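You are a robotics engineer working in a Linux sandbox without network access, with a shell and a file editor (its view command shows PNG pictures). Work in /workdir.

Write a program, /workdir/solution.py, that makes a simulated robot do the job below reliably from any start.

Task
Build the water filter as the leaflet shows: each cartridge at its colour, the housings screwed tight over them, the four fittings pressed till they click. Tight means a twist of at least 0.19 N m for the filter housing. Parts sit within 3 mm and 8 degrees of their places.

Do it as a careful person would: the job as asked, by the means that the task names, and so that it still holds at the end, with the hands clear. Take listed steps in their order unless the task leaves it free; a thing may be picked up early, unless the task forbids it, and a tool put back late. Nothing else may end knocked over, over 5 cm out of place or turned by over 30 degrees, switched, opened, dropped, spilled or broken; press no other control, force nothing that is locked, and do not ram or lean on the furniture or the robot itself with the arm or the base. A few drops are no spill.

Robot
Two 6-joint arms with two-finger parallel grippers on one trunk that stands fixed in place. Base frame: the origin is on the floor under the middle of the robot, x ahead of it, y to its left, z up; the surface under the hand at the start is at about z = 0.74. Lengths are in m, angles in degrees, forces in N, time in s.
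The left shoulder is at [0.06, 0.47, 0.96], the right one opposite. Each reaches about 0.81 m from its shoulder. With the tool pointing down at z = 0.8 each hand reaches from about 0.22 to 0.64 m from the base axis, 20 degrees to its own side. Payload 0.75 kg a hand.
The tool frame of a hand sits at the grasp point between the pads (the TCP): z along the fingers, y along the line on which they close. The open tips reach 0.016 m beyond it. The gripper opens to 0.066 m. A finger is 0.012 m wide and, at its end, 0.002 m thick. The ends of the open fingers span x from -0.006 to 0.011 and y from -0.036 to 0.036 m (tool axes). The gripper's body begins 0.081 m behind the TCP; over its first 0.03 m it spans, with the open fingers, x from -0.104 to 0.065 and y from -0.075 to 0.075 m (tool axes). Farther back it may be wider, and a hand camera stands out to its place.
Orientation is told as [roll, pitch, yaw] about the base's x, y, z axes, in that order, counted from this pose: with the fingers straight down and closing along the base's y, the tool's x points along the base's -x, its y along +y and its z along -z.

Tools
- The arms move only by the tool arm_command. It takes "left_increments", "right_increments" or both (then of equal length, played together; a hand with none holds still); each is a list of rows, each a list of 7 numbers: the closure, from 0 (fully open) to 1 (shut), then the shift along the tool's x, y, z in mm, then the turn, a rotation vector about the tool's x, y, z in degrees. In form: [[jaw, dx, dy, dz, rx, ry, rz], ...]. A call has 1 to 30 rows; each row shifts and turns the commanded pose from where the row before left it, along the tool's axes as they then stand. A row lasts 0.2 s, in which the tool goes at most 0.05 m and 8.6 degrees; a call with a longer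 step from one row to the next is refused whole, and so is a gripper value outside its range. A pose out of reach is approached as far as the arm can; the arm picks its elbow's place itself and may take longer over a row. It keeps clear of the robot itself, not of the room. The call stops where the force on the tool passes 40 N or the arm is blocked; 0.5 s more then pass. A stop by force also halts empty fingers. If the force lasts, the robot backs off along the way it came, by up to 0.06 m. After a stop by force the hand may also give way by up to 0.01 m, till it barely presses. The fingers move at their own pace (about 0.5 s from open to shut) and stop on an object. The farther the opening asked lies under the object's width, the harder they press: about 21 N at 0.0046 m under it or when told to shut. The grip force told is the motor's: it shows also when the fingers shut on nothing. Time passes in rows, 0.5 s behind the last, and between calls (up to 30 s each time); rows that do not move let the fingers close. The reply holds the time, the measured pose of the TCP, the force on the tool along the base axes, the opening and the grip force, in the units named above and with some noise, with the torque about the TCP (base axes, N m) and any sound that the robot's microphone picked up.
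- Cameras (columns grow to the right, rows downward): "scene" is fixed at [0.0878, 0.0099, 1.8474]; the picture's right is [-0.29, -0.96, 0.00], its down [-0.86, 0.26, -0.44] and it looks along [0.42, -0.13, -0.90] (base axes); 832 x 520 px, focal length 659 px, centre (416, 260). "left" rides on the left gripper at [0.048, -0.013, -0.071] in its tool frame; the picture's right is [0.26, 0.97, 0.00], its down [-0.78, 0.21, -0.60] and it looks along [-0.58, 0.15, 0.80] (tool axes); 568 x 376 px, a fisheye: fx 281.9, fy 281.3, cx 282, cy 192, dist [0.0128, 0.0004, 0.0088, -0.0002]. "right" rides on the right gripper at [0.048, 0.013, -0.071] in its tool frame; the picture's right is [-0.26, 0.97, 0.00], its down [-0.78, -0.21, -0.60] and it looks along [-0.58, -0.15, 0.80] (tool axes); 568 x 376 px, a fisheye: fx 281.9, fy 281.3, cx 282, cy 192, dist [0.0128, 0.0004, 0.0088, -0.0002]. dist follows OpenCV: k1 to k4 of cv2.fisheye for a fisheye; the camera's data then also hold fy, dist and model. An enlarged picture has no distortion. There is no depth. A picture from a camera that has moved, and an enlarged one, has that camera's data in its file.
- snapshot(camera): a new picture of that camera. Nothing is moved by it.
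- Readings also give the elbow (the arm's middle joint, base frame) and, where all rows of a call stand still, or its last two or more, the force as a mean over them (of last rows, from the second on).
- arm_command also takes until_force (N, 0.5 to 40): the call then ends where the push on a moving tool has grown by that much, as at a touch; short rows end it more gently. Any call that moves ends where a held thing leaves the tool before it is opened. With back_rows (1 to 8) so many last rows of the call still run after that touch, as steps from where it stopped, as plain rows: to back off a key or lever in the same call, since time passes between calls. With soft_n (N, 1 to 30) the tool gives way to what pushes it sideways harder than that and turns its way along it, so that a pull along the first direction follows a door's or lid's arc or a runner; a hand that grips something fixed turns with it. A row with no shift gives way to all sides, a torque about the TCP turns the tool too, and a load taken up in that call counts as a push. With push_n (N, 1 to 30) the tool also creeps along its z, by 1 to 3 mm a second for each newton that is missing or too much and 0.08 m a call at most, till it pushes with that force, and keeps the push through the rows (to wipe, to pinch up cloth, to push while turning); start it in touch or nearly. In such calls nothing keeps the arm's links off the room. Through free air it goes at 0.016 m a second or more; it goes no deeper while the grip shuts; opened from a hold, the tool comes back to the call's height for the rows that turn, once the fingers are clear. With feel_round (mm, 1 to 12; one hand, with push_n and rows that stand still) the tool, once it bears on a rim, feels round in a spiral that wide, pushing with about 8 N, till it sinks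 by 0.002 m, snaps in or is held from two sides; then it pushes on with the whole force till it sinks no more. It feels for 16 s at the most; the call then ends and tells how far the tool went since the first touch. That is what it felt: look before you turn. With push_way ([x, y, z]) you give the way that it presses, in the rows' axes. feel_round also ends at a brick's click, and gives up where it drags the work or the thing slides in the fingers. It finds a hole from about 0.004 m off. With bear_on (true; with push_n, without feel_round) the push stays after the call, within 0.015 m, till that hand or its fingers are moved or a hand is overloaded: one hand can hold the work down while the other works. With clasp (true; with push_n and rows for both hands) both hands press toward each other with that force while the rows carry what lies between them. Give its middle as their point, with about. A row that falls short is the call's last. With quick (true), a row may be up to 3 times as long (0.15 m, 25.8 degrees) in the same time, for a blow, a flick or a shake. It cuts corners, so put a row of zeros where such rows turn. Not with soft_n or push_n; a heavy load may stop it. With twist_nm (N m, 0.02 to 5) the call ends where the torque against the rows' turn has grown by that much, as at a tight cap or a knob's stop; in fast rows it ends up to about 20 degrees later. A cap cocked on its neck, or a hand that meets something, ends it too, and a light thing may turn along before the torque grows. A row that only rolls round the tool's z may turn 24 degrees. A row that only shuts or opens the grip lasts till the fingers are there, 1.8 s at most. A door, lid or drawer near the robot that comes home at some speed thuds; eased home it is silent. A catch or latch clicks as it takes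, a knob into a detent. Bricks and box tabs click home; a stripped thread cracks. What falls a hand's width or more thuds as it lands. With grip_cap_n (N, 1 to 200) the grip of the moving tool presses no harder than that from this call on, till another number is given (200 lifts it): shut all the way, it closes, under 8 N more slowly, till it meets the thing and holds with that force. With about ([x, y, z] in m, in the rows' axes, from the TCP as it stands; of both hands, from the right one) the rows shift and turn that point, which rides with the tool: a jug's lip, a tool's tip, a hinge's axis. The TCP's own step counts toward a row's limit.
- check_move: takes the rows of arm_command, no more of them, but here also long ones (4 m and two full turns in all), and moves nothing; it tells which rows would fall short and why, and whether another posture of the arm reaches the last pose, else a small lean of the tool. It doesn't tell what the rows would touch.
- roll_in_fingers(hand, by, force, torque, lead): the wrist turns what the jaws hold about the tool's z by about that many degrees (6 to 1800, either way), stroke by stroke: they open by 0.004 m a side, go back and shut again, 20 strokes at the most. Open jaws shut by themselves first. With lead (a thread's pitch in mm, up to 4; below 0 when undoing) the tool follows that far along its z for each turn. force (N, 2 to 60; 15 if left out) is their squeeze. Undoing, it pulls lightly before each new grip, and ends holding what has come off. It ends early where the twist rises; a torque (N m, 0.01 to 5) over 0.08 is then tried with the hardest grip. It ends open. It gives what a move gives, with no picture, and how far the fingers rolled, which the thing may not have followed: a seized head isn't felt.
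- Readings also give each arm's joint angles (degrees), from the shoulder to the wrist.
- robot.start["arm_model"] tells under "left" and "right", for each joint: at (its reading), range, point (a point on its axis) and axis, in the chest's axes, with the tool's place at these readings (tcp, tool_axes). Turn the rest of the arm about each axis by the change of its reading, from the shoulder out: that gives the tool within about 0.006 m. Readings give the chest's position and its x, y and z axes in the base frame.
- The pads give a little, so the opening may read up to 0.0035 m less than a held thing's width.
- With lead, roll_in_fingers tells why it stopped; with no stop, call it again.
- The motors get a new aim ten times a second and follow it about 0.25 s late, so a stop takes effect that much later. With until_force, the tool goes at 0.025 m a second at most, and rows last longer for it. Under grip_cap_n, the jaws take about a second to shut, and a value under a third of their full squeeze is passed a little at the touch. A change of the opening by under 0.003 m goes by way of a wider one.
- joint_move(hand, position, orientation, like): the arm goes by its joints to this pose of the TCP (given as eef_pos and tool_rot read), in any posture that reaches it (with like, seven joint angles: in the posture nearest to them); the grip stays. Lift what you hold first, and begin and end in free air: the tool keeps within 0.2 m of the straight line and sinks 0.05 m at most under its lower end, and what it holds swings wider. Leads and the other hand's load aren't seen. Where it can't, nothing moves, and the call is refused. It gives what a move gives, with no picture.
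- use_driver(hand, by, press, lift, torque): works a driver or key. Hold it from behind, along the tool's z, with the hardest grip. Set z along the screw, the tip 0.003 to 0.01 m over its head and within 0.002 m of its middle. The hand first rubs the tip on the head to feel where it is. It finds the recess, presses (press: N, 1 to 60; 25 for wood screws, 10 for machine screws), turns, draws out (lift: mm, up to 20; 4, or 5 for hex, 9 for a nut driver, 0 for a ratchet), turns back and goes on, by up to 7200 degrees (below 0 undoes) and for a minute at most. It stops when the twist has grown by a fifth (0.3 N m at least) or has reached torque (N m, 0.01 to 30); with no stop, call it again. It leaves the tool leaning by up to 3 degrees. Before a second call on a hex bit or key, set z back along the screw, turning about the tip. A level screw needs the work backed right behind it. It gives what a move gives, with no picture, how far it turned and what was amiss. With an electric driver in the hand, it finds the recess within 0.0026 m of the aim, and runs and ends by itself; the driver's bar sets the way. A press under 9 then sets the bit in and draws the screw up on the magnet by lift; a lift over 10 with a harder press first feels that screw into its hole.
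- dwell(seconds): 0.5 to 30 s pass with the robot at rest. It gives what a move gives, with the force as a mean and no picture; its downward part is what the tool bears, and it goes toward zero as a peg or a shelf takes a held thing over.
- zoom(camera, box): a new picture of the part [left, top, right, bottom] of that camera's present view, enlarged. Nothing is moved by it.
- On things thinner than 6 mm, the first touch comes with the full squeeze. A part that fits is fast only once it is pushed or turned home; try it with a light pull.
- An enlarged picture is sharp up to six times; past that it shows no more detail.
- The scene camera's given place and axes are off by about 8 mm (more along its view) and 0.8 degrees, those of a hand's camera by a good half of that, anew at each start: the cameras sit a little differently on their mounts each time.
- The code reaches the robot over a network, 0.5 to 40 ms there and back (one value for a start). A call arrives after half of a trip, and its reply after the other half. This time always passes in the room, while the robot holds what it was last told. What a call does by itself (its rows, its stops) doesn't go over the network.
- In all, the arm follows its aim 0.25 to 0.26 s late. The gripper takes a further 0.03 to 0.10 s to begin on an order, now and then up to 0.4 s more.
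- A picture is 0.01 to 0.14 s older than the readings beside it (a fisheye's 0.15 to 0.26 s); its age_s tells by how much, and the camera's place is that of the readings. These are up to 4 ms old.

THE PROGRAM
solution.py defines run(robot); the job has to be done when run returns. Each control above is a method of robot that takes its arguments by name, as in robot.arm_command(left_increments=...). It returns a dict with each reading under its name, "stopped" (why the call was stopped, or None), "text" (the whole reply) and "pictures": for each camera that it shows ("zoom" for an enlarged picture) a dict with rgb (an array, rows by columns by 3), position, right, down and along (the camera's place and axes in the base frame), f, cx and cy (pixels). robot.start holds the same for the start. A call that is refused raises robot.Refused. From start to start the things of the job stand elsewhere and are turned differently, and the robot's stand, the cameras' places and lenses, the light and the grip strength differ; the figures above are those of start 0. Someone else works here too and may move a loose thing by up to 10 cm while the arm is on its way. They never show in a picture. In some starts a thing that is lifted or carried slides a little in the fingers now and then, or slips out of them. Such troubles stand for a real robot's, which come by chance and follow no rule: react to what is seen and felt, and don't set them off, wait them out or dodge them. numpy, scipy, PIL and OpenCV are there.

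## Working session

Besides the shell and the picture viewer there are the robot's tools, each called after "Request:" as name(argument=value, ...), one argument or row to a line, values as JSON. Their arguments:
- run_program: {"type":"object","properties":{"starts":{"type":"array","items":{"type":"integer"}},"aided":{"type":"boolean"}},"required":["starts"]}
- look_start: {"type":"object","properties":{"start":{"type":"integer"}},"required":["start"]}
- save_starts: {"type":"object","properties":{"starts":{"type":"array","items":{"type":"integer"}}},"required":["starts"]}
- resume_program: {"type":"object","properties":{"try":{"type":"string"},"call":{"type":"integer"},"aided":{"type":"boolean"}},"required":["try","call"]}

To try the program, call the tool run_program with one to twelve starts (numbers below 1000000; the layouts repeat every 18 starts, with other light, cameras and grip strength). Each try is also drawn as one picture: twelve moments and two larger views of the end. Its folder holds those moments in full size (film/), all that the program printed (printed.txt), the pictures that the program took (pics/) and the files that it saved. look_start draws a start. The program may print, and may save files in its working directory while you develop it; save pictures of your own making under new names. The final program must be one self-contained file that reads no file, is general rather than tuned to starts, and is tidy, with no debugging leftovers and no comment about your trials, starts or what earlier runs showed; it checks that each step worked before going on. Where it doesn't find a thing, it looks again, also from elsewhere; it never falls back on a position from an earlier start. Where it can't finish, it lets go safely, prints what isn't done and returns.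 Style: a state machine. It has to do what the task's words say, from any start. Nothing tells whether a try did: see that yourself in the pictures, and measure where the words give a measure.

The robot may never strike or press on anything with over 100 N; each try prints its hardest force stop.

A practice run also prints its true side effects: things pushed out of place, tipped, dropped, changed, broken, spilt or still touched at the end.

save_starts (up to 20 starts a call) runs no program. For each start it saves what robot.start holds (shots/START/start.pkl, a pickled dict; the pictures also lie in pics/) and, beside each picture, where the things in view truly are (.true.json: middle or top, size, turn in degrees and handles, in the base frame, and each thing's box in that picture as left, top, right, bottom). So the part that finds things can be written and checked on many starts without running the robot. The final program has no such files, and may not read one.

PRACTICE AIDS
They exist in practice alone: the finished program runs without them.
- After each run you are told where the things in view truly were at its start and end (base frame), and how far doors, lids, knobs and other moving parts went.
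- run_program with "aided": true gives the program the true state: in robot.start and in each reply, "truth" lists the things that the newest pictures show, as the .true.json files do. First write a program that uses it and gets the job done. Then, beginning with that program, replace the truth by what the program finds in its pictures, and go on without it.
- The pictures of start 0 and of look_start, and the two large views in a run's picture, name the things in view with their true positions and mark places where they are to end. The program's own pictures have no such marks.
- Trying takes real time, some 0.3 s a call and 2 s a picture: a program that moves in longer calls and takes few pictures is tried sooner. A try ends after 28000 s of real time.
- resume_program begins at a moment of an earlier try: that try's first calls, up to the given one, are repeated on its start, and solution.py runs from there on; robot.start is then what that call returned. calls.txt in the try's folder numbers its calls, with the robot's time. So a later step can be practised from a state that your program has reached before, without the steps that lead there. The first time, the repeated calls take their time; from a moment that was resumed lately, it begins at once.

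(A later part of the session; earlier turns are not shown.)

```bash
cd /workdir; cat src/g_world.py
```

```text
# ------------------------------------------------------------------------------------- world

STANDING, UPSIDE_DOWN = np.eye(3), rot_x(np.pi)
LYING, LYING_OVER = rot_x(np.pi / 2), rot_x(-np.pi / 2)
UNSEEN = Shape().box((200, -800, 740), (950, 500, 880))       # where things may stand
TRUNK = Shape().box((-200, -620, 500), (195, 620, 838))


@dataclass(eq=False)
class Kind:
    name: str
    shape: Shape
    middle: tuple               # a point near its centre, in millimetres
    rests: tuple                # the ways in which it can rest on a level surface, and their odds
    round: bool = True
    colour: tuple = None        # the usual colour as View.colours gives it, and the tolerance
    probes: tuple = ()          # heights on its axis where it shows this colour
    bore: float = 0.0           # a radius that passes its bore, in millimetres
    roughness: float = 0.15     # how far its edges may lie from the model's, in millimetres
    support: float = 0.5        # how much of its outline a picture must bear out


def cartridge_kind(name, colour, tolerance):
    return Kind(name, cartridge_shape(), (0, 0, 45.6), ((STANDING, 0), (LYING, -0.08)),
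                colour=(colour, tolerance), probes=(15, 35, 55, 75), bore=13.5)


FINGERS = Kind("fingers", finger_bodies(0), (0, 0, 0), ())
BASE = Kind("filter base", base_shape(), (0, 0, 0), ((STANDING, 0),), False)
BOARD = Kind("board", board_shape(), (0, 0, 0), ((STANDING, 0),), False, roughness=0.5, support=0.45)
LEAFLET = Kind("leaflet", leaflet_shape(), (0, 70, 132), ((STANDING, 0),), False, roughness=3.0, support=0.35)
SEDIMENT = cartridge_kind("sediment cartridge", (-0.3, 0.07, -0.2), (0.5, 0.09, 0.16))
CARBON = cartridge_kind("carbon cartridge", (-1.55, 0, 0), (0.85, 0.18, 0.25))
FINE = cartridge_kind("fine cartridge", (-1.0, -0.4, 0.5), (0.8, 0.25, 0.25))
HOUSING = Kind("housing", housing_shape(), (0, 0, 55.5), ((STANDING, 0), (LYING, -0.03), (UPSIDE_DOWN, -0.2)),
               colour=((-0.75, -0.17, 0.07), (0.5, 0.15, 0.17)), probes=(45, 60, 75, 90), support=0.45)
STOPPER = Kind("vent stopper", stopper_shape(), (0, 0, 19), ((STANDING, 0), (LYING, -0.08), (UPSIDE_DOWN, -0.15)),
               colour=((-1.0, 0.85, -0.1), (0.9, 0.35, 0.4)), probes=(18, 22, 26), roughness=0.3, support=0.55)
KNOB = Kind("tap knob", knob_shape(), (0, 0, 9.5), ((STANDING, 0), (LYING, -0.2)),
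            colour=((-1.4, 0, 0), (0.85, 0.18, 0.25)), probes=(5, 10, 15), roughness=0.3, support=0.6)
ELBOW = Kind("inlet elbow", elbow_shape(), (4, 0, 24), ((LYING, 0), (LYING_OVER, 0), (UPSIDE_DOWN, -0.25)), False,
             colour=((-0.8, 0.01, 0), (0.7, 0.13, 0.2)), probes=(16, 24, 32), roughness=0.3, support=0.6)
SPOUT = Kind("spout", spout_shape(), (15, 0, 55), ((rot_x(1.67), 0), (rot_x(-1.67), 0)), False,
             roughness=0.5, support=0.5)


class Thing(Body):
    """A thing in the room.  Its parent is the arm that holds it or the base that it sits in."""

    def __init__(self, belief, kind, parent=None):
        super().__init__(belief, np.eye(4), spread(0), parent, np.array(kind.middle) * MM)
        self.kind, self.shape, self.known = kind, kind.shape, False
        self.radius = norm(self.shape.points - self.pivot).max()

    @property
    def points(self):
        return apply(self.pose, self.shape.points)

    def distance(self, points):
        return self.shape.distance(apply(inverse(self.pose), points))


@dataclass
class Lead:
    """A place where a picture may show a thing."""
    view: View
    rest: np.ndarray        # the pose in which the thing would rest there
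    doubt: np.ndarray
    match: Match
    odds: float

    @property
    def merit(self):
        return self.match.merit + self.odds


class World:
    """What is known of the room, and how pictures add to it."""

    AREA = np.array([(0.2, -0.75), (0.95, 0.45)])

    def __init__(self, robot):
        self.robot, self.belief = robot, Belief()
        self.arms = [Arm(robot, self.belief, side) for side in ("right", "left")]
        self.lens = robot.start["pictures"]["scene"]
        self.camera = Camera(self.belief, camera_pose(self.lens), spread(8 * MM, 12 * MM, 0.8 * DEG))
        kinds = BOARD, BASE, LEAFLET, FINE, CARBON, SEDIMENT, HOUSING, HOUSING, HOUSING, STOPPER, KNOB, ELBOW, SPOUT
        self.things = [Thing(self.belief, kind) for kind in kinds]
        self.board, self.base, self.leaflet, *self.parts = self.things
        self.fingers = {arm: Thing(self.belief, FINGERS, arm) for arm in self.arms}
        self.clothes = Shape()
        self.mirages = []       # kinds and places that the scene camera showed and a hand camera did not

    def known(self, *left_out):
        return [thing for thing in self.things if thing.known and thing not in left_out]

    def level(self, points):
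        """The height of the table, the board, its blocks or the base under each point."""
        height = np.full(points.shape[:-1], TABLE)
        for thing, top in ((self.board, TABLE + BOARD_THICKNESS), (self.base, TABLE + BOARD_THICKNESS + BASE_HEIGHT)):
            local = apply(inverse(thing.pose), points)
            for corners in thing.shape.points[:8 * len(thing.shape.hulls) * thing.known].reshape(-1, 8, 3):
                low, high = corners.min(0), corners.max(0)
                height[np.all((local[..., :2] > low[:2]) & (local[..., :2] < high[:2]), -1)] = top + high[2]
        return height

    def sockets(self, kind):
        """Where the foot of such a part is when it stands in a hole of the board's blocks or of the base."""
        if kind not in (STOPPER, ELBOW, SPOUT):
            return np.zeros((0, 3))
        holes = np.array([(*place, 0) for place in (INLET, VENT, OUTLET)])
        return np.vstack([apply(self.board.pose, np.array(HOLDERS) * MM), apply(self.base.pose, holes * MM)]) - UP * 12 * MM

    def riders(self):
        """The board and what rests on it."""
        loose = [thing for thing in self.known(self.board, self.leaflet) if thing.parent is None]
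        return [self.board] + [thing for thing in loose if self.level(thing.middle[None])[0] > TABLE]

    @contextmanager
    def supposing(self, move):
        """Within this, the board and what rests on it are taken to be shifted by so much."""
        places = [(thing, thing.local) for thing in self.riders()]
        for thing, place in places:
            thing.local = shift(move) @ place
        try:
            yield
        finally:
            for thing, place in places:
                thing.local = place

    def ground(self, thing):
        """Takes in that a loose part rests on what is under it."""
        if thing.pose[2, 2] > 0.9 and np.any(norm((self.sockets(thing.kind) - thing.pose[:3, 3]) * (1, 1, 0.4)) < 6 * MM):
            return
        points = thing.points
        levels = self.level(points[:, None] + circle(UP, 4)[0] * 4 * MM)
        surely, perhaps = points[:, 2] - levels.min(1), points[:, 2] - levels.max(1)
        gaps = surely if surely.min() < 0 else perhaps
        if surely.min() < 0 or 0 < perhaps.min() < 8 * MM:
            self.belief.observe(thing.jacobian(points[gaps.argmin()])[2], -gaps.min(), 0.7 * MM)

    # -- pictures of the scene camera

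    def scene_pixels(self, points):
        local = apply(inverse(self.camera.pose), points)
        return local[:, :2] / local[:, 2:] * self.lens["f"] + (self.lens["cx"], self.lens["cy"])

    def scene_zoom(self, corner, size):
        return self.robot.zoom(camera="scene", box=[*corner.tolist(), *(corner + size).tolist()])["pictures"]["zoom"]

    def close_up(self, points):
        """An enlarged picture from the scene camera that takes in these points."""
        whole, pixels = np.array(self.lens["rgb"].shape[1::-1]), self.scene_pixels(points)
        size = whole * np.clip(np.max((np.ptp(pixels, axis=0) + 12) / whole), 1 / 6, 1)
        corner = np.clip((pixels.min(0) + pixels.max(0) - size) / 2, 0, whole - size)
        return View(self.scene_zoom(corner, size), self.camera)

    def overview(self):
        """The scene camera's whole view, pieced together at twice its size."""
        half = np.array(self.lens["rgb"].shape[1::-1]) / 2
        tiles = [[self.scene_zoom(half * (column, row), half) for column in (0, 1)] for row in (0, 1)]
        rgb = np.vstack([np.hstack([tile["rgb"] for tile in row]) for row in tiles])
        return View({**tiles[0][0], "rgb": rgb}, self.camera)

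    # -- measuring

    def members(self, thing):
        """The shapes by which to fit a thing; while it is lost, what sits on it counts as well."""
        riders = [other for other in self.things if other.parent is thing and not thing.known]
        return [(thing.shape, np.eye(4))] + [(other.shape, other.local) for other in riders]

    def fitter(self, view, thing):
        view.pose = view.camera.pose
        hiders = [(other.shape, other.pose, -2.5 * MM if other is self.board else 1 * MM) for other in self.known(thing)
                  if (other.parent is not thing or thing.known) and (other is not self.board or thing in self.parts)]
        for arm in self.arms:
            if arm.camera is view.camera:
                hiders.append((finger_bodies(arm.gap), arm.pose, 1 * MM))
            elif view.camera is self.camera:
                hiders.append((arm.shape(), np.eye(4), 0))
        return Fitter(view, self.members(thing), thing.pivot, hiders, thing.kind.roughness * MM)

    def measure(self, view, thing, effort=1.0, start=None, fitter=None):
        """Fits the thing near where it is believed to be.  None: too little of it is in view."""
        fitter = fitter or self.fitter(view, thing)
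        pivot = thing.middle
        jacobian = thing.jacobian(pivot) - view.camera.jacobian(pivot)
        prior = jacobian @ self.belief.covariance @ jacobian.T + spread(0.15 * MM, tilt=0.05 * DEG) ** 2
        doubt = np.linalg.cholesky(prior)
        if len(fitter.outline(thing.pose)[0]) < 20:
            return None
        match = fitter.fit(thing.pose, doubt, effort) if start is None else fitter.refine(start, thing.pose, doubt, (3, 2))
        if match.support < thing.kind.support or match.strain > 6.5:
            return False
        self.belief.update(jacobian, prior, twist_between(thing.pose, match.pose, pivot), match.information)
        return True

    def track(self, view, thing, doubts):
        """Measures the thing, allowing for ever greater movement until it is found."""
        fitter, kept = self.fitter(view, thing), self.belief.covariance.copy()
        for number, doubt in enumerate(doubts):
            thing.loosen(doubt)
            seen = self.measure(view, thing, 1 + number, fitter=fitter)
            if seen:
                if thing in self.parts and thing.parent is None:
                    self.ground(thing)
                return True
            self.belief.covariance = kept.copy()
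            if seen is None:
                return None
        return False

    def is_there(self, view, thing):
        """Whether the picture bears out the thing's place.  None: too little of it is in view."""
        fitter = self.fitter(view, thing)
        whole = len(Fitter(view, fitter.members, thing.pivot).outline(thing.pose, border=None)[0])
        match = fitter.refine(thing.pose, thing.pose, spread(2 * MM, tilt=0.002 / thing.radius), (5, 3, 2))
        return None if match.count < max(0.6 * whole, 12) else match.support > 0.8 * thing.kind.support

    def refresh(self):
        """Forgets the places of things that the scene camera no longer shows there."""
        loose = [thing for thing in self.known(self.board, self.leaflet) if thing.parent is None]
        view = self.close_up(np.vstack([thing.points for thing in loose]))
        for thing in loose:
            if self.is_there(view, thing) is False and self.is_there(self.close_up(thing.points), thing) is False:
                thing.known = False

    def take_white(self, view):
        """Notes how this camera shows the white top of the base."""
        top = apply(self.base.pose, np.array([(x, -16, 0) for x in range(-120, 121, 10)]) * MM)
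        pixels = view.project(top)
        x, y = pixels[view.contains(pixels)].astype(int).T
        if len(x) > 5:
            view.camera.white = np.percentile(view.rgb[y, x], 75, axis=0)

    # -- finding

    def has_colour(self, view, kind, points):
        """Whether the picture has the kind's colour at each point, or round it where a bore may be in the way."""
        mean, tolerance = kind.colour
        ring = np.vstack([np.zeros(3), circle(view.pose[:3, 2], 6)[0] * kind.bore * MM])
        fits = np.all(np.abs(view.colours(view.project(points[:, None] + ring)) - mean) < tolerance, -1)
        return fits[:, 0] | (fits.sum(1) > 3)

    def places(self, view, thing, rest, step, near):
        """Where the thing's middle might be if it rests in this way."""
        kind = thing.kind
        low, high = self.AREA if near is None else (near[:2] - 0.13, near[:2] + 0.13)
        x, y = np.meshgrid(*(np.arange(a, b, step) for a, b in zip(low, high + (0.12 * (kind is LEAFLET), 0))))
        places = np.column_stack([x.ravel(), y.ravel(), 0 * x.ravel()])
        ground = {BASE: TABLE + BOARD_THICKNESS + BASE_HEIGHT - 26.5 * MM, BOARD: TABLE, LEAFLET: TABLE}
        foot = 0.45 * np.ptp(thing.shape.points[:, 1]) * np.vstack([np.eye(2, 3), -np.eye(2, 3)])
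        level = ground[kind] if kind in ground else np.sort(self.level(places[:, None] + foot), 1)[:, 1:3].mean(1)
        places[:, 2] = level - ((thing.shape.points - thing.pivot) @ rest[2]).min()
        places = places[view.contains(view.project(places)) & ((places - view.eye) @ view.pose[:3, 2] > 0.05)]
        if kind.colour:
            places = places[self.has_colour(view, kind, places)]
        if thing in self.parts and len(places):
            places = places[view.is_busy(places, min(thing.radius, 0.035)) & (self.clothes.distance(places) > -0.02)]
            for other in self.known(thing, self.board):
                if other.kind is not HOUSING:
                    back = inverse(other.pose)
                    places = places[~other.shape.hides(apply(back, view.eye), apply(back, places), -2 * MM)]
        return places

    def sweep(self, view, thing, rest, places, step):
        """Rough poses at which the thing's outline lies on edges of the picture, best first."""
        fitter, found = Fitter(view, self.members(thing), thing.pivot), []
        if thing.kind.round and abs(rest[2, 2]) > 0.99:
            mains, turns = [0.0], [0.0]
        else:
            mains = [-np.pi / 2] if thing.kind in (BOARD, LEAFLET) else np.arange(6) * np.pi / 3
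            count = int(np.ceil(np.pi / 3 * thing.radius / (1.5 * step)))
            turns = (np.arange(count) - (count - 1) / 2) * np.pi / 3 / count
        size = np.median(norm(places - view.eye)) * (0.2 if thing in self.parts and np.ptp(thing.shape.points @ rest[2]) < 0.06 else 0.11)
        cells = np.floor((places - places.min(0))[:, :2] / size) @ (1, 1000)
        for cell in np.unique(cells):
            group = places[cells == cell]
            centre = group[norm(group - group.mean(0)).argmin()]
            for main in mains:
                found += fitter.slide(frame(rot_z(main) @ rest, centre) @ shift(-thing.pivot), group, turns, step)
        return sorted(found, key=lambda entry: -entry[0])

    def rest_doubt(self, thing, pose, across, yaw):
        """The doubt about a thing that rests on something, given that about its place and turn."""
        if thing not in self.parts:
            return spread(across, *{BASE: (2 * MM, 0.7 * DEG), BOARD: (0.5 * MM, 0.1 * DEG), LEAFLET: (6 * MM, DEG)}[thing.kind], yaw)
        uneven = np.ptp(self.level(apply(pose, thing.pivot + 1.15 * (thing.shape.points - thing.pivot)))) > 0
        if abs(pose[2, 2]) < 0.99 or not thing.kind.round:
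            return spread(across, (5 if uneven else 1.5) * MM, (10 if uneven else 6) * DEG, yaw)
        return spread(across, (5 if uneven else 1) * MM, (8 if uneven and thing.kind is KNOB else 0.7) * DEG, DEG)

    def try_out(self, view, thing, rough, step, count, odds):
        """Fits the thing at the best few of the rough poses."""
        fitter, tried, leads, least = self.fitter(view, thing), [], [], 0.0
        for score, pose in rough[:120]:
            fresh = all(np.any(np.array(gap_between(pose, other)) > (2 * step, 0.5)) for other in tried)
            if len(tried) < count and score > least and fresh and self.has_room(thing, pose):
                tried, least = tried + [pose], max(least, 0.55 * score)
                doubt = self.rest_doubt(thing, pose, step, step / thing.radius)
                doubt += spread(0) if thing in self.parts else spread(0, 10 * MM, 0.7 * DEG, 0)
                match = fitter.fit(pose, doubt, 0.15, 1)
                hidden = 1 - match.count / max(len(Fitter(view, fitter.members, thing.pivot).outline(match.pose, border=None)[0]), 1)
                if match.count >= 12 and self.looks_like(view, thing.kind, match.pose):
                    leads.append(Lead(view, pose, doubt, match, odds - hidden ** 2 * (thing in self.parts)))
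        return leads

    def look_closer(self, thing, lead, pictures):
        points = apply(lead.match.pose, thing.shape.points)
        shown = [view for view in pictures if view.contains(view.project(points), 20).all()]
        pictures += [] if shown else [self.close_up(points)]
        view = shown[0] if shown else pictures[-1]
        match = self.fitter(view, thing).refine(lead.match.pose, lead.rest, lead.doubt, (8, 5, 3, 2))
        return Lead(view, lead.rest, lead.doubt, match, lead.odds)

    def propped(self, thing, lead):
        """Leads for a small part that leans on something, near another lead."""
        step, rough = 2 * MM, []
        grid = np.array([(x, y, 0) for x in range(-5, 6) for y in range(-5, 6)]) * step
        for tilt in np.arange(25, 130, 22) * DEG:
            for spin in [0.0] if thing.kind.round else np.arange(12) * np.pi / 6:
                rest = rot_x(tilt) @ rot_z(spin)
                middle = apply(lead.match.pose, thing.pivot)
                height = self.level(middle[None])[0] - ((thing.shape.points - thing.pivot) @ rest[2]).min()
                rough += self.sweep(lead.view, thing, rest, lead.view.on_level(lead.view.project(middle), height) + grid, step)[:3]
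        return self.try_out(lead.view, thing, sorted(rough, key=lambda entry: -entry[0]), step, 5, -0.05)

    def find(self, view, thing, near=None):
        """Looks for the thing all over the picture, or near a place."""
        thing.known, kind, leads = False, thing.kind, []
        step = 0.004 + 0.03 * thing.radius
        for number, (rest, odds) in enumerate(kind.rests):
            if (kind, number) not in view.sweeps:
                places = self.places(view, thing, rest, step, near)
                view.sweeps[kind, number] = self.sweep(view, thing, rest, places, step) if len(places) else []
            leads += self.try_out(view, thing, view.sweeps[kind, number], step, 3 if odds else 5, odds)
        places = self.sockets(kind) + UP * thing.pivot[2]
        places = places[view.contains(view.project(places))]
        if len(places):
            places = (places[:, None] + circle(UP, 12)[0] * thing.pivot[0]).reshape(-1, 3)
            seated = self.try_out(view, thing, self.sweep(view, thing, STANDING, places, step), step, 2, 0.0)
            leads += [lead for lead in seated if lead.match.pose[2, 2] > np.cos(9 * DEG)]
        for lead in leads if view.camera is self.camera else []:
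            middle = apply(lead.match.pose, thing.pivot)
            lead.odds -= 0.1 * sum(other is kind and norm(place - middle) < 0.012 for other, place in self.mirages)
        leads.sort(key=lambda lead: -lead.merit)
        leads = [lead for lead in leads[:4] if lead.merit > max(0.6 * kind.support, 0.75 * leads[0].merit)]
        if view.camera is self.camera and thing in self.parts:
            pictures = []
            leads = sorted((self.look_closer(thing, lead, pictures) for lead in leads), key=lambda lead: -lead.merit)
        if leads and thing.radius < 0.03 and leads[0].merit < 0.76:
            leads += self.propped(thing, leads[0])
        best = max(leads, key=lambda lead: lead.merit, default=None)
        if best and best.merit > kind.support - 0.05:
            thing.put(best.rest, self.rest_doubt(thing, best.rest, 0.05, 0.2))
            thing.known = bool(self.measure(best.view, thing, start=best.match.pose))
            if thing.known and thing in self.parts:
                self.ground(thing)
        return thing.known

    def has_room(self, thing, pose):
        core = apply(pose, thing.pivot + 0.6 * (thing.shape.points[::5] - thing.pivot))
        return thing not in self.parts or all(other.distance(core).min() > -6 * MM * (other is self.base)
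                                              for other in self.known(thing, self.board, self.leaflet))

    def looks_like(self, view, kind, pose):
        return not kind.colour or self.has_colour(view, kind, apply(pose, np.outer(kind.probes, UP) * MM)).mean() > 0.5

    def find_clothes(self, view):
        """Takes large patches of strong colour on the table for heaps of cloth."""
        cell = 0.005
        x, y = np.meshgrid(np.arange(0.1, 1.0, cell), np.arange(-0.95, 0.65, cell))
        ground = np.dstack([x, y, 0 * x + TABLE + 0.03])
        pixels = view.project(ground)
        strong = (norm(view.colours(pixels)[..., 1:]) > 0.55) & view.contains(pixels)
        strong = cv2.morphologyEx(np.uint8(strong), cv2.MORPH_CLOSE, np.ones((3, 3)))
        strong = cv2.morphologyEx(strong, cv2.MORPH_OPEN, cv2.getStructuringElement(cv2.MORPH_ELLIPSE, (13, 13)))
        count, labels = cv2.connectedComponents(cv2.erode(strong, np.ones((5, 5))))
        self.clothes = Shape()
        for label in range(1, count):
            patch = ground[labels == label][:, :2]
            rim = patch[(patch @ circle(UP, 10)[0][:, :2].T).argmax(0)]
            crown = (rim + patch.mean(0)) / 2
            corners = [(*xy, z) for ring, z in ((rim, TABLE), (rim, TABLE + 0.03), (crown, TABLE + 0.085)) for xy in ring]
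            self.clothes.hull(np.array(corners) / MM)

    def survey(self):
        """Looks with the scene camera for everything whose place isn't known."""
        view = self.overview()
        for thing in self.things:
            if not thing.known and self.find(view, thing) and thing is self.base:
                self.take_white(view)
                self.find_clothes(view)
```

```bash
cd /workdir; cat src/h_plan.py
```

```text
# ------------------------------------------------------------------------------------ grasps

PINCH = np.array([3.5, 0, 13]) * MM         # the point between the fingertips that takes a part
HOVER = 0.045
GRAZE = 2.5 * MM                            # so much a grasp may be missed by where the fingertips meet the table
AZIMUTHS = np.arange(24) * 15 * DEG
LEANS = np.array([0, *(side * lean for lean in (12, 24, 34, 43, 51, 58, 65, 77, 90, 103, 115, 124, 133, 142) for side in (1, -1))]) * DEG


@dataclass
class Grip:
    """Where the fingers pinch a part, in millimetres; with no closing line, anyhow across its axis."""
    centre: tuple
    width: float
    cost: float = 0.0
    closing: tuple = None
    azimuths: tuple = tuple(AZIMUTHS)


@dataclass
class Seat:
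    """Where a part goes on the base, and how far it travels into that place; in millimetres."""
    place: tuple
    height: float
    depth: float
    turn: float = 0.0

    @property
    def pose(self):
        return frame(rot_z(self.turn), np.array([*self.place, self.height]) * MM)


PAST_NOZZLE = tuple((half + side * angle) * DEG for half in (0, 180) for side in (1, -1) for angle in (25, 31, 36, 41))
CARTRIDGE_GRIPS = [Grip((0, 0, 72), 38.8), Grip((0, 0, 50), 38.8, 0.4)]
GRIPS = {SEDIMENT: CARTRIDGE_GRIPS, CARBON: CARTRIDGE_GRIPS, FINE: CARTRIDGE_GRIPS,
         HOUSING: [Grip((0, 0, 88), 54), Grip((0, 0, 62), 54, 0.3), Grip((0, 0, 36), 54, 0.9)],
         STOPPER: [Grip((0, 0, 22.5), 16.4)],
         KNOB: [Grip((0, 0, 12), 26.3), Grip((0, 0, 9.5), 19, 1.0, (0, 0, 1))],
         ELBOW: [Grip((0, 0, 30), 18), Grip((0, 0, 34.5), 18, 0.5, None, PAST_NOZZLE), Grip((0, 0, 20.5), 18, 0.8),
                 Grip((8, 0, 30), 34, 0.1, (1, 0, 0)), Grip((0, 0, 19.5), 38.9, 0.6, (0, 0, 1))],
         SPOUT: [Grip((0, 0, 23), 24.9), Grip((0, 0, 48), 9, 1.0), Grip((0, 0, 70), 9, 1.4),
                 Grip((7.6, 0, 98.2), 9, 1.6, (-1, 0, 1)), Grip((26, 0, 105.8), 9, 1.8, (0, 0, 1))]}
CARTRIDGE_SEATS = {kind: Seat(place, 9.7, 16) for kind, place in zip((SEDIMENT, CARBON, FINE), BOSSES)}
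HOUSING_SEATS = [Seat(place, 7, 94) for place in BOSSES]
FITTING_SEATS = {STOPPER: Seat(VENT, -12.4, 12.4), KNOB: Seat(TAP, 1.5, 12.5),
                 ELBOW: Seat(INLET, -13, 13, np.pi), SPOUT: Seat(OUTLET, -12.4, 12.4, -np.pi / 2)}


def leaned(azimuth, lean):
    """Tool axes with the fingers leaning from straight down toward this azimuth."""
    return rot_z(azimuth) @ rot_y(-lean) @ TOOL_DOWN


def raised(pose, height):
    return shift(UP * height) @ pose


def opening_for(width):
    return min(width + 0.014, OPEN)


def place_points(poses, points):
    return points @ np.swapaxes(poses[..., :3, :3], -1, -2) + poses[..., None, :3, 3]


class Grasps:
    """The ways to hold one kind of part, as tool poses in the part's frame.

    Grasps of one family hold the part alike: on a round part they differ only in azimuth.
    """

    def __init__(self, kind):
        rows = []
        for number, grip in enumerate(GRIPS[kind]):
            centres, radii, room = gripper_balls(grip.width * MM + 1 * MM)
            if grip.closing is None:
                turns = [(k, leaned(azimuth, lean)) for k, lean in enumerate(LEANS) for azimuth in grip.azimuths]
            else:
                turns = [(side, turn_onto(np.eye(3)[1], way * np.array(grip.closing)) @ leaned(0, lean))
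                         for side, way in enumerate((1, -1)) for lean in np.arange(45) * 8 * DEG]
            for k, axes in turns:
                pose = frame(axes, np.array(grip.centre) * MM - axes @ PINCH)
                if np.all(kind.shape.distance(apply(pose, centres)) > radii + (room - 2 * MM) * (room > 4.5 * MM) - 0.3 * MM):
                    rows.append((pose, grip.width * MM, number * len(LEANS) + k if kind.round else len(rows), grip.cost))
        self.kind = kind
        self.poses, self.widths, self.families, self.costs = (np.array(column) for column in zip(*rows))
        self.ways_in = {}

    def way_in(self, up):
        """Which grasps the open fingers reach from above, when this direction of the part is up."""
        key = tuple(np.round(up, 2))
        if key not in self.ways_in:
            free = (self.poses[:, :3, 2] @ up < -0.33) & (np.abs(self.poses[:, :3, 1] @ up) < 0.4)
            for width in np.unique(self.widths):
                centres, radii, _ = gripper_balls(opening_for(width))
                for lift in (0, 0.012, 0.026, HOVER):
                    some = free & (self.widths == width)
                    points = place_points(self.poses[some], centres) + up * lift
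                    free[some] = np.all(self.kind.shape.distance(points) > radii + 1.5 * MM, 1)
            self.ways_in[key] = free
        return self.ways_in[key]

    def by_family(self, costs):
        least = np.full((*costs.shape[:-1], self.families.max() + 1), np.inf)
        np.minimum.at(least.T, self.families, costs.T)
        return least


# ---------------------------------------------------------------------------------- planning

@dataclass
class Stop:
    """A place to put a part."""
    support: Thing          # what the part is put on or in; None for the table or the board's top
    local: np.ndarray       # the part's pose there, in the frame of that support
    depth: float            # how far it travels into its place

    @property
    def pose(self):
        return self.local if self.support is None else self.support.pose @ self.local


@dataclass
class Leg:
    """One pick and place."""
    cost: float
    arm: Arm
    thing: Thing
    grasp: np.ndarray       # the tool's pose in the part's frame
    width: float
    stop: Stop
    origin: Stop            # where the part was taken from
    failures: int = 0


@dataclass
class Stroke:
    """An arc through which one hand can turn a housing."""
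    arm: Arm
    place: tuple
    lean: float
    first: float            # azimuths in the frame of the base; the hand turns from first down to last
    last: float
    at: float               # where it is now


class Planner:
    def __init__(self, world):
        self.world = world
        self.grasps = {kind: Grasps(kind) for kind in GRIPS}
        self.barred = []        # arms and tool poses at which a pick failed

    # -- clearance

    def clearance(self, centres, radii, obstacles):
        """For each set of balls, the least gap to the table and to the obstacles, up to 3 cm."""
        gaps = np.minimum(centres[..., 2] - TABLE - radii, 0.03)
        radii = np.broadcast_to(radii, gaps.shape)
        low = centres - (radii + 0.03)[..., None]
        high = centres + (radii + 0.03)[..., None]
        for shape, pose in obstacles:
            points = apply(pose, shape.points)
            near = low[..., 2] < points[:, 2].max(initial=0)
            near[near] = np.all((low[near] < points.max(0, initial=-9)) & (high[near] > points.min(0, initial=9)), -1)
            gaps[near] = np.minimum(gaps[near], shape.distance(apply(inverse(pose), centres[near])) - radii[near])
        return gaps.min(-1)

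    def obstacles(self, *left_out):
        world = self.world
        things = [(thing.shape, thing.pose) for thing in world.known(*left_out)]
        return things + [(TRUNK, np.eye(4)), (world.clothes if world.board.known else UNSEEN, np.eye(4))]

    @staticmethod
    def assembled(base_pose, kind):
        """The base at this pose as it is built when such a part's turn comes, as obstacles."""
        seats = [(HOUSING, seat) for seat in HOUSING_SEATS] + list(FITTING_SEATS.items())
        count = 3 + list(FITTING_SEATS).index(kind) if kind in FITTING_SEATS else 3 * (kind is HOUSING)
        return [(BASE.shape, base_pose)] + [(earlier.shape, base_pose @ seat.pose) for earlier, seat in seats[:count]]

    def strain(self, arm, tools, lifts):
        """The cost of the arm's postures at these tool poses and straight above them."""
        costs = np.zeros(len(tools))
        for lift in lifts:
            live = np.isfinite(costs)
            angles = joint_angles(arm.shoulder, raised(tools[live], lift)) - arm.errors[:6]
            margin = joint_margin(angles)
            cost = np.maximum(1 - margin / (14 * DEG), 0) ** 2 + 0.1 * np.abs(angles[:, 3]) + 0.04 * np.abs(angles[:, 5])
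            costs[live] = np.maximum(costs[live], np.where(margin > 0, cost, np.inf))
        return costs

    def tool_costs(self, arm, tools, width, obstacles, lift, lenient=False):
        """The cost of taking or leaving a part at each tool pose; infinite where it can't be done."""
        costs = self.strain(arm, tools, (lift, 0.0)) + 0.5 * (0.9 + tools[:, 2, 2]).clip(0)
        centres, radii, room = gripper_balls(opening_for(width))
        radii = radii + room - lenient * np.maximum(room / 2, 2 * MM)
        some = np.nonzero(np.isfinite(costs))[0]
        for chunk in np.array_split(some, len(some) // 4000 + 1):
            points = place_points(tools[chunk], centres)
            clear = self.clearance(points, radii, obstacles) > 0
            spare = self.clearance(points[clear, 12:], radii[12:], obstacles)
            costs[chunk[clear]] += 1.2 * np.maximum(1 - spare / 0.012, 0) ** 2
            costs[chunk[~clear]] = np.inf
        return costs

    def grasp_costs(self, arm, kind, poses, obstacles, lift, lenient):
        """The cost of each grasp on a part at each of the poses."""
        grasps = self.grasps[kind]
        costs = np.full((len(poses), len(grasps.poses)), np.inf)
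        open_ways = np.array([grasps.way_in(pose[2, :3]) for pose in poses])
        for width in np.unique(grasps.widths):
            at, which = np.nonzero(open_ways & (grasps.widths == width))
            costs[at, which] = self.tool_costs(arm, poses[at] @ grasps.poses[which], width, obstacles, lift, lenient)
        return costs + grasps.costs + 6 * (poses[:, 2, :3] @ grasps.poses[:, :3, 1].T) ** 2

    # -- pick and place

    def free_spots(self, thing, obstacles):
        """A few level places with room to put the thing down: near each arm, and between them."""
        world = self.world
        x, y = np.meshgrid(np.arange(-0.29, 0.3, 0.02), np.arange(-0.15, 0.27, 0.02))
        spots = apply(world.board.pose, np.column_stack([x.ravel(), y.ravel(), 0 * x.ravel()]))
        levels = world.level(spots[:, None] + circle(UP, 12)[0] * (thing.radius + 0.008))
        spots[:, 2] = levels[:, 0] + 0.01
        room = np.min([shape.distance(apply(inverse(pose), spots)) for shape, pose in obstacles if shape is not BOARD.shape], 0)
        good = (np.ptp(levels, axis=1) == 0) & (room > thing.radius + 0.015)
        spots, room = spots[good], np.minimum(room[good] - thing.radius, 0.06) + 0.5 * np.minimum(spots[good, 0] - 0.32, 0)
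        reaches = [norm((spots - arm.shoulder)[:, :2]) for arm in world.arms]
        chosen = [Fitter.distinct(spots[np.argsort(weight * np.maximum(reach - 0.42, 0) - room)], np.eye(3), 0.07, count)
                  for reach, weight, count in ((np.maximum(*reaches), 1.0, 3), (np.minimum(*reaches), 0.3, 8))]
        return Fitter.distinct(np.vstack(chosen), np.eye(3), 0.03, 10) - UP * 0.01

    def level_stops(self, thing, obstacles):
        """Places for laying or standing the thing on the board or the table."""
        kind, spots, stops = thing.kind, self.free_spots(thing, obstacles), []
        for rest, odds in kind.rests:
            upright = rest[2, 2] > 0.99
            if odds > -0.1 and (upright or not kind.round or thing.pose[2, 2] < 0.7):
                for spot in spots:
                    for yaw in [0.0] if upright else AZIMUTHS[::2]:
                        pose = frame(rot_z(yaw) @ rest, spot) @ shift(-thing.pivot)
                        stops.append(Stop(None, raised(pose, spot[2] - apply(pose, thing.shape.points)[:, 2].min()), 0.0))
        return self.with_room(thing, stops, obstacles)

    def hole_stops(self, thing, obstacles):
        """Places for standing the thing in a hole of the board's blocks."""
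        if thing.kind not in (STOPPER, ELBOW, SPOUT):
            return []
        depth = FITTING_SEATS[thing.kind].depth * MM
        stops = [Stop(self.world.board, frame(rot_z(yaw), hole - UP * depth), depth)
                 for hole in np.array(HOLDERS) * MM for yaw in ([0.0] if thing.kind.round else AZIMUTHS[::2])]
        return self.with_room(thing, stops, obstacles)

    def with_room(self, thing, stops, obstacles):
        others = [entry for entry in obstacles if entry[0] is not BOARD.shape]
        points = place_points(np.array([stop.pose for stop in stops]).reshape(-1, 4, 4), thing.shape.points)
        gaps = self.clearance(np.maximum(points, (-9, -9, TABLE + 0.01)), 0.0, others)
        return [stop for stop, gap in zip(stops, gaps) if gap > 0.008]

    def costs_at(self, kind, poses, obstacles, lift=HOVER, lenient=False):
        """The cost of each grasp for each arm, on a part at each of the poses."""
        return np.array([self.grasp_costs(arm, kind, np.array(poses), obstacles, lift, lenient) for arm in self.world.arms])

    def stop_costs(self, kind, stops, obstacles, lenient):
        costs = self.costs_at(kind, [stop.pose for stop in stops], obstacles)
        if lenient:
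            costs = np.minimum(costs, self.costs_at(kind, [raised(stop.pose, GRAZE) for stop in stops], obstacles, 0.025, True) + 3)
        return costs

    def seat_costs(self, kind, seat, obstacles):
        return self.costs_at(kind, [self.world.base.pose @ seat.pose], obstacles, seat.depth * MM + 0.025)

    def start_costs(self, thing, obstacles):
        """The cost of each grasp on the part where it is; those like ones that failed there cost more."""
        grasps = self.grasps[thing.kind]
        costs = self.stop_costs(thing.kind, [Stop(None, thing.pose, 0.0)], obstacles, True)[:, 0]
        for arm, tool in self.barred:
            if norm(tool[:3, 3] - thing.middle) < thing.radius + 0.02:
                alike = np.sum(grasps.poses[:, :3, :3] * (thing.pose[:3, :3].T @ tool[:3, :3]), (1, 2)) > 2.85
                costs[self.world.arms.index(arm), alike] += 1.5
        return costs

    def costs_onward(self, kind, stops, at_stops, at_seat):
        """The least cost of bringing a part from each of the stops to its seat, by way of others if need be."""
        grasps = self.grasps[kind]
        between, last = grasps.by_family(at_stops), grasps.by_family(at_seat)
        fees = np.array([2.0 + (stop.support is None) * ((stop.local[2, 2] < 0.99) * kind.round + 2 * (kind is STOPPER)) for stop in stops])
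        onward = last
        for _ in range(3):
            costs = (between + onward).min((0, 2)) + fees
            onward = np.minimum(last, (between + costs[:, None]).min(1, keepdims=True))
        return costs

    def cheapest_leg(self, thing, starts, stops, at_stops, onward):
        """The leg to one of the stops that costs least, with what is to follow from there; or None."""
        grasps = self.grasps[thing.kind]
        totals = grasps.by_family(starts)[:, None] + grasps.by_family(at_stops) + np.array(onward)[:, None]
        if not np.isfinite(totals.min()):
            return None
        arm, number, family = np.unravel_index(totals.argmin(), totals.shape)
        pick, put = (np.where(grasps.families == family, costs, np.inf).argmin() for costs in (starts[arm], at_stops[arm, number]))
        stop = stops[number]
        stop.local = stop.local @ grasps.poses[put] @ inverse(grasps.poses[pick])
        return Leg(totals.min(), self.world.arms[arm], thing, grasps.poses[pick], grasps.widths[pick], stop, Stop(None, thing.pose, 0.0))

    def next_leg(self, thing, seat):
        """The first leg of the cheapest way to bring the thing to its seat, or None."""
        obstacles, goal = self.obstacles(thing), Stop(self.world.base, seat.pose, seat.depth * MM)
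        starts, at_seat = self.start_costs(thing, obstacles), self.seat_costs(thing.kind, seat, obstacles)
        legs = [self.cheapest_leg(thing, starts, [goal], at_seat, [0.0])]
        if starts.min() < np.inf and at_seat.min() < np.inf and (legs[0] is None or legs[0].cost > 2.5):
            stops = self.level_stops(thing, obstacles) + self.hole_stops(thing, obstacles)
            if stops:
                at_stops = self.stop_costs(thing.kind, stops, obstacles, starts.min() > 3)
                legs.append(self.cheapest_leg(thing, starts, stops, at_stops, self.costs_onward(thing.kind, stops, at_stops, at_seat)))
        return min(filter(None, legs), key=lambda leg: leg.cost, default=None)

    def in_its_turn(self, thing):
        """The obstacles that there will be when this part's turn comes."""
        return self.obstacles(thing) + self.assembled(self.world.base.pose, thing.kind)[1:] * (thing.kind in FITTING_SEATS)

    def is_crowded(self, thing, move):
        """Whether a loose part will be hard to take once the board has moved and the housings stand."""
        with self.world.supposing(move):
            if self.world.base.distance(thing.points).min() > 0.12 and thing.points[:, 0].min() > 0.3:
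                return False
            later = self.start_costs(thing, self.in_its_turn(thing)).min()
        return later > 2.5 and later > self.start_costs(thing, self.obstacles(thing)).min() + 1

    def leg_aside(self, thing, seat, keep_out, move):
        """A leg that puts the thing clear of these shapes, where it is well placed once the board has moved."""
        world, kind = self.world, thing.kind
        starts = self.start_costs(thing, self.obstacles(thing))
        with world.supposing(move):
            later = self.in_its_turn(thing)
            stops = self.level_stops(thing, later + [(shape, shift(move)) for shape in keep_out]) + self.hole_stops(thing, later)
            if move.any():
                stops = [stop for stop in stops if world.level(stop.pose[None, :3, 3])[0] > TABLE]
            if not stops:
                return None
            at_seat = self.seat_costs(kind, seat, self.assembled(world.base.pose, kind)[:None if kind in FITTING_SEATS else 1])
            onward = self.costs_onward(kind, stops, self.stop_costs(kind, stops, later, True), np.minimum(at_seat, 30))
        if move.any():      # beside a hand there is room for a low part in the long block, and no more
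            onward[[stop.support is not None and (stop.local[0, 3] > 0 or kind is SPOUT) for stop in stops]] = np.inf
        stops = [stop if stop.support else Stop(None, shift(-move) @ stop.local, 0.0) for stop in stops]
        return self.cheapest_leg(thing, starts, stops, self.stop_costs(kind, stops, self.obstacles(thing), True), onward)

    def fit_stop(self, leg, stops):
        """The best of the stops for the part as it now sits in the hand, or None."""
        thing = leg.thing
        turns = [frame(rot_z(spin)) for spin in (wrap(np.arange(48) * 7.5 * DEG) if thing.kind.round else [0.0])]
        stops = [Stop(stop.support, stop.local @ turn, stop.depth) for stop in stops for turn in turns]
        if not stops:
            return None
        tools = raised(np.array([stop.pose for stop in stops]) @ inverse(thing.local), GRAZE)
        costs = self.tool_costs(leg.arm, tools, leg.width, self.obstacles(thing), max(stop.depth for stop in stops) + 0.015, True)
        costs += 0.3 * (np.arange(len(stops)) % len(turns) > 0)
        return stops[costs.argmin()] if np.isfinite(costs.min()) else None

    # -- screwing

    @staticmethod
    def screw_grasp(place, lean, azimuth):
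        """The tool's pose on a housing, in the frame of the base."""
        axes = leaned(azimuth, lean)
        return frame(axes, np.array([*place, 93]) * MM - axes @ (PINCH * (lean != 0, 1, 1)))

    def best_stroke(self, base_pose, place, obstacles):
        """The widest arc, leaning the hand no more than pays."""
        centres, radii, room = gripper_balls(OPEN)
        step, best, merit = 5 * DEG, None, 0.0
        azimuths = np.arange(-72, 73) * step
        for lean in np.array([0, 14, 22, 30, 38, 46, 54, 62]) * DEG:
            tools = base_pose @ np.array([self.screw_grasp(place, lean, azimuth) for azimuth in azimuths[:72]])
            clear = self.clearance(place_points(tools, centres), radii + room, obstacles) > 0
            for arm in self.world.arms:
                angles = joint_angles(arm.shoulder, tools) - arm.errors[:6]
                good = clear & (joint_margin(angles) > 3 * DEG) & np.isfinite(self.strain(arm, tools, (0.035,)))
                length = 0
                for k in range(len(azimuths)):
                    smooth = np.abs(angles[k % 72] - angles[(k - 1) % 72]).max() < 3 * step
                    length = (length + 1 if smooth else 1) if good[k % 72] else 0
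                    if (length - 1) * step * (1 - 0.25 * lean) > merit:
                        best = Stroke(arm, place, lean, azimuths[k], azimuths[k - length + 1], azimuths[k])
                        merit = (length - 1) * step * (1 - 0.25 * lean)
        return best

    # -- ways through the air

    def arm_clearance(self, arm, postures, obstacles):
        """The tool's places, and the least gap round the forearm, the hand and what it holds."""
        centres, radii, _ = gripper_balls(arm.gap)
        if arm.held is not None:
            centres = np.vstack([centres, apply(arm.held.local, arm.held.shape.points[::2])])
        links = [chain(arm.shoulder, angles) for angles in postures]
        tools = np.array([tool for tool, _, _ in links])
        forearms = np.array([np.linspace(places[2], places[3], 6) for _, _, places in links])
        radii = np.concatenate([[0.045] * 6, radii, np.zeros(len(centres) - len(radii))])
        return tools[:, :3, 3], self.clearance(np.concatenate([forearms, place_points(tools, centres)], 1), radii, obstacles)

    def waypoints(self, arm, angles):
        """Postures above and behind this one."""
        tool = chain(arm.shoulder, angles)[0]
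        back = -rot_z(angles[0])[:, 0]
        steps = [UP * rise + back * inward for rise, inward in ((0.04, 0), (0.09, 0), (0.16, 0), (0.04, 0.04), (0.09, 0.07), (0.17, 0.14))]
        steps += [-tool[:3, 2] * length for length in (0.04, 0.08)]
        postures = [joint_angles(arm.shoulder, shift(step) @ tool) for step in steps]
        postures.append(np.array([angles[0], -12 * DEG, 82 * DEG, 0, 85 * DEG, angles[5] / 2]))
        return [posture for posture in postures if joint_margin(posture) > 0]

    def route(self, arm, goal):
        """Postures that lead to the goal clear of everything, or None."""
        others = [(other.shape(), np.eye(4)) for other in self.world.arms if other is not arm]
        obstacles = self.obstacles(arm.held) + others
        nodes = np.array([arm.angles, goal, *self.waypoints(arm, arm.angles), *self.waypoints(arm, goal)])
        ends, end_gaps = self.arm_clearance(arm, nodes[:2], obstacles)
        for margin, ramp in ((0.028, 0.3), (0.012, 0.1), (0.005, 0.0), (0.0, -0.1)):
            lengths = norm((nodes[:, None] - nodes) * (2, 2, 1.5, 1, 1, 0.7)) + 0.25
            checked = set()
            while True:
                total, before = dijkstra(lengths, indices=0, return_predecessors=True)
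                if not np.isfinite(total[1]):
                    break
                path = [1]
                while path[0] != 0:
                    path.insert(0, before[path[0]])
                for a, b in zip(path, path[1:]):
                    if (a, b) not in checked:
                        postures = np.linspace(nodes[a], nodes[b], int(lengths[a, b] / 0.06) + 2)
                        places, gaps = self.arm_clearance(arm, postures, obstacles)
                        needed = (end_gaps + ramp * norm(places[:, None] - ends)).min(1).clip(max=margin) - 2 * MM
                        if np.any(gaps < needed):
                            lengths[a, b] = np.inf
                            break
                        checked.add((a, b))
                else:
                    return list(nodes[path[1:]])
        return None

    def viewpoint(self, arm, target, distance, earlier=()):
        """A posture from which the hand camera sees the target, unlike the earlier ones; or None."""
        lens = arm.camera.local
        sight = unit(lens[:3, 2] - 0.35 * lens[:3, 1])      # past the fingertips
        axes = [leaned(azimuth, lean * DEG) for azimuth in AZIMUTHS[::2] for lean in (-35, -18, 0, 18, 35, 50, 65)]
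        tools = np.array([frame(turn, target - turn @ (lens[:3, 3] + sight * distance * far)) for turn in axes for far in (1, 1.3, 1.7)])
        postures = joint_angles(arm.shoulder, tools)
        eyes = place_points(tools, lens[None, :3, 3])[:, 0]
        rays = unit(target - eyes)
        costs = 0.25 * norm(postures - arm.angles) + 2 * norm(eyes - target) / distance + 2.5 * rays[:, 2]
        for posture in earlier:
            costs += 3 * np.exp(-norm(postures - posture) ** 2 / 0.8)
        for thing in self.world.known(arm.held):
            if thing.distance(target[None])[0] > 2 * MM:
                back = inverse(thing.pose)
                costs += 3 * thing.shape.hides(apply(back, target), apply(back, eyes), 0.005)
        good = np.nonzero((joint_margin(postures) > 4 * DEG) & (rays[:, 2] < -0.35))[0]
        obstacles = self.obstacles(arm.held)
        for k in good[np.argsort(costs[good])]:
            if self.arm_clearance(arm, postures[k:k + 1], obstacles)[1][0] > 0.028 and tools[k, 2, 3] > TABLE + 0.14:
                return postures[k]
        return None
```

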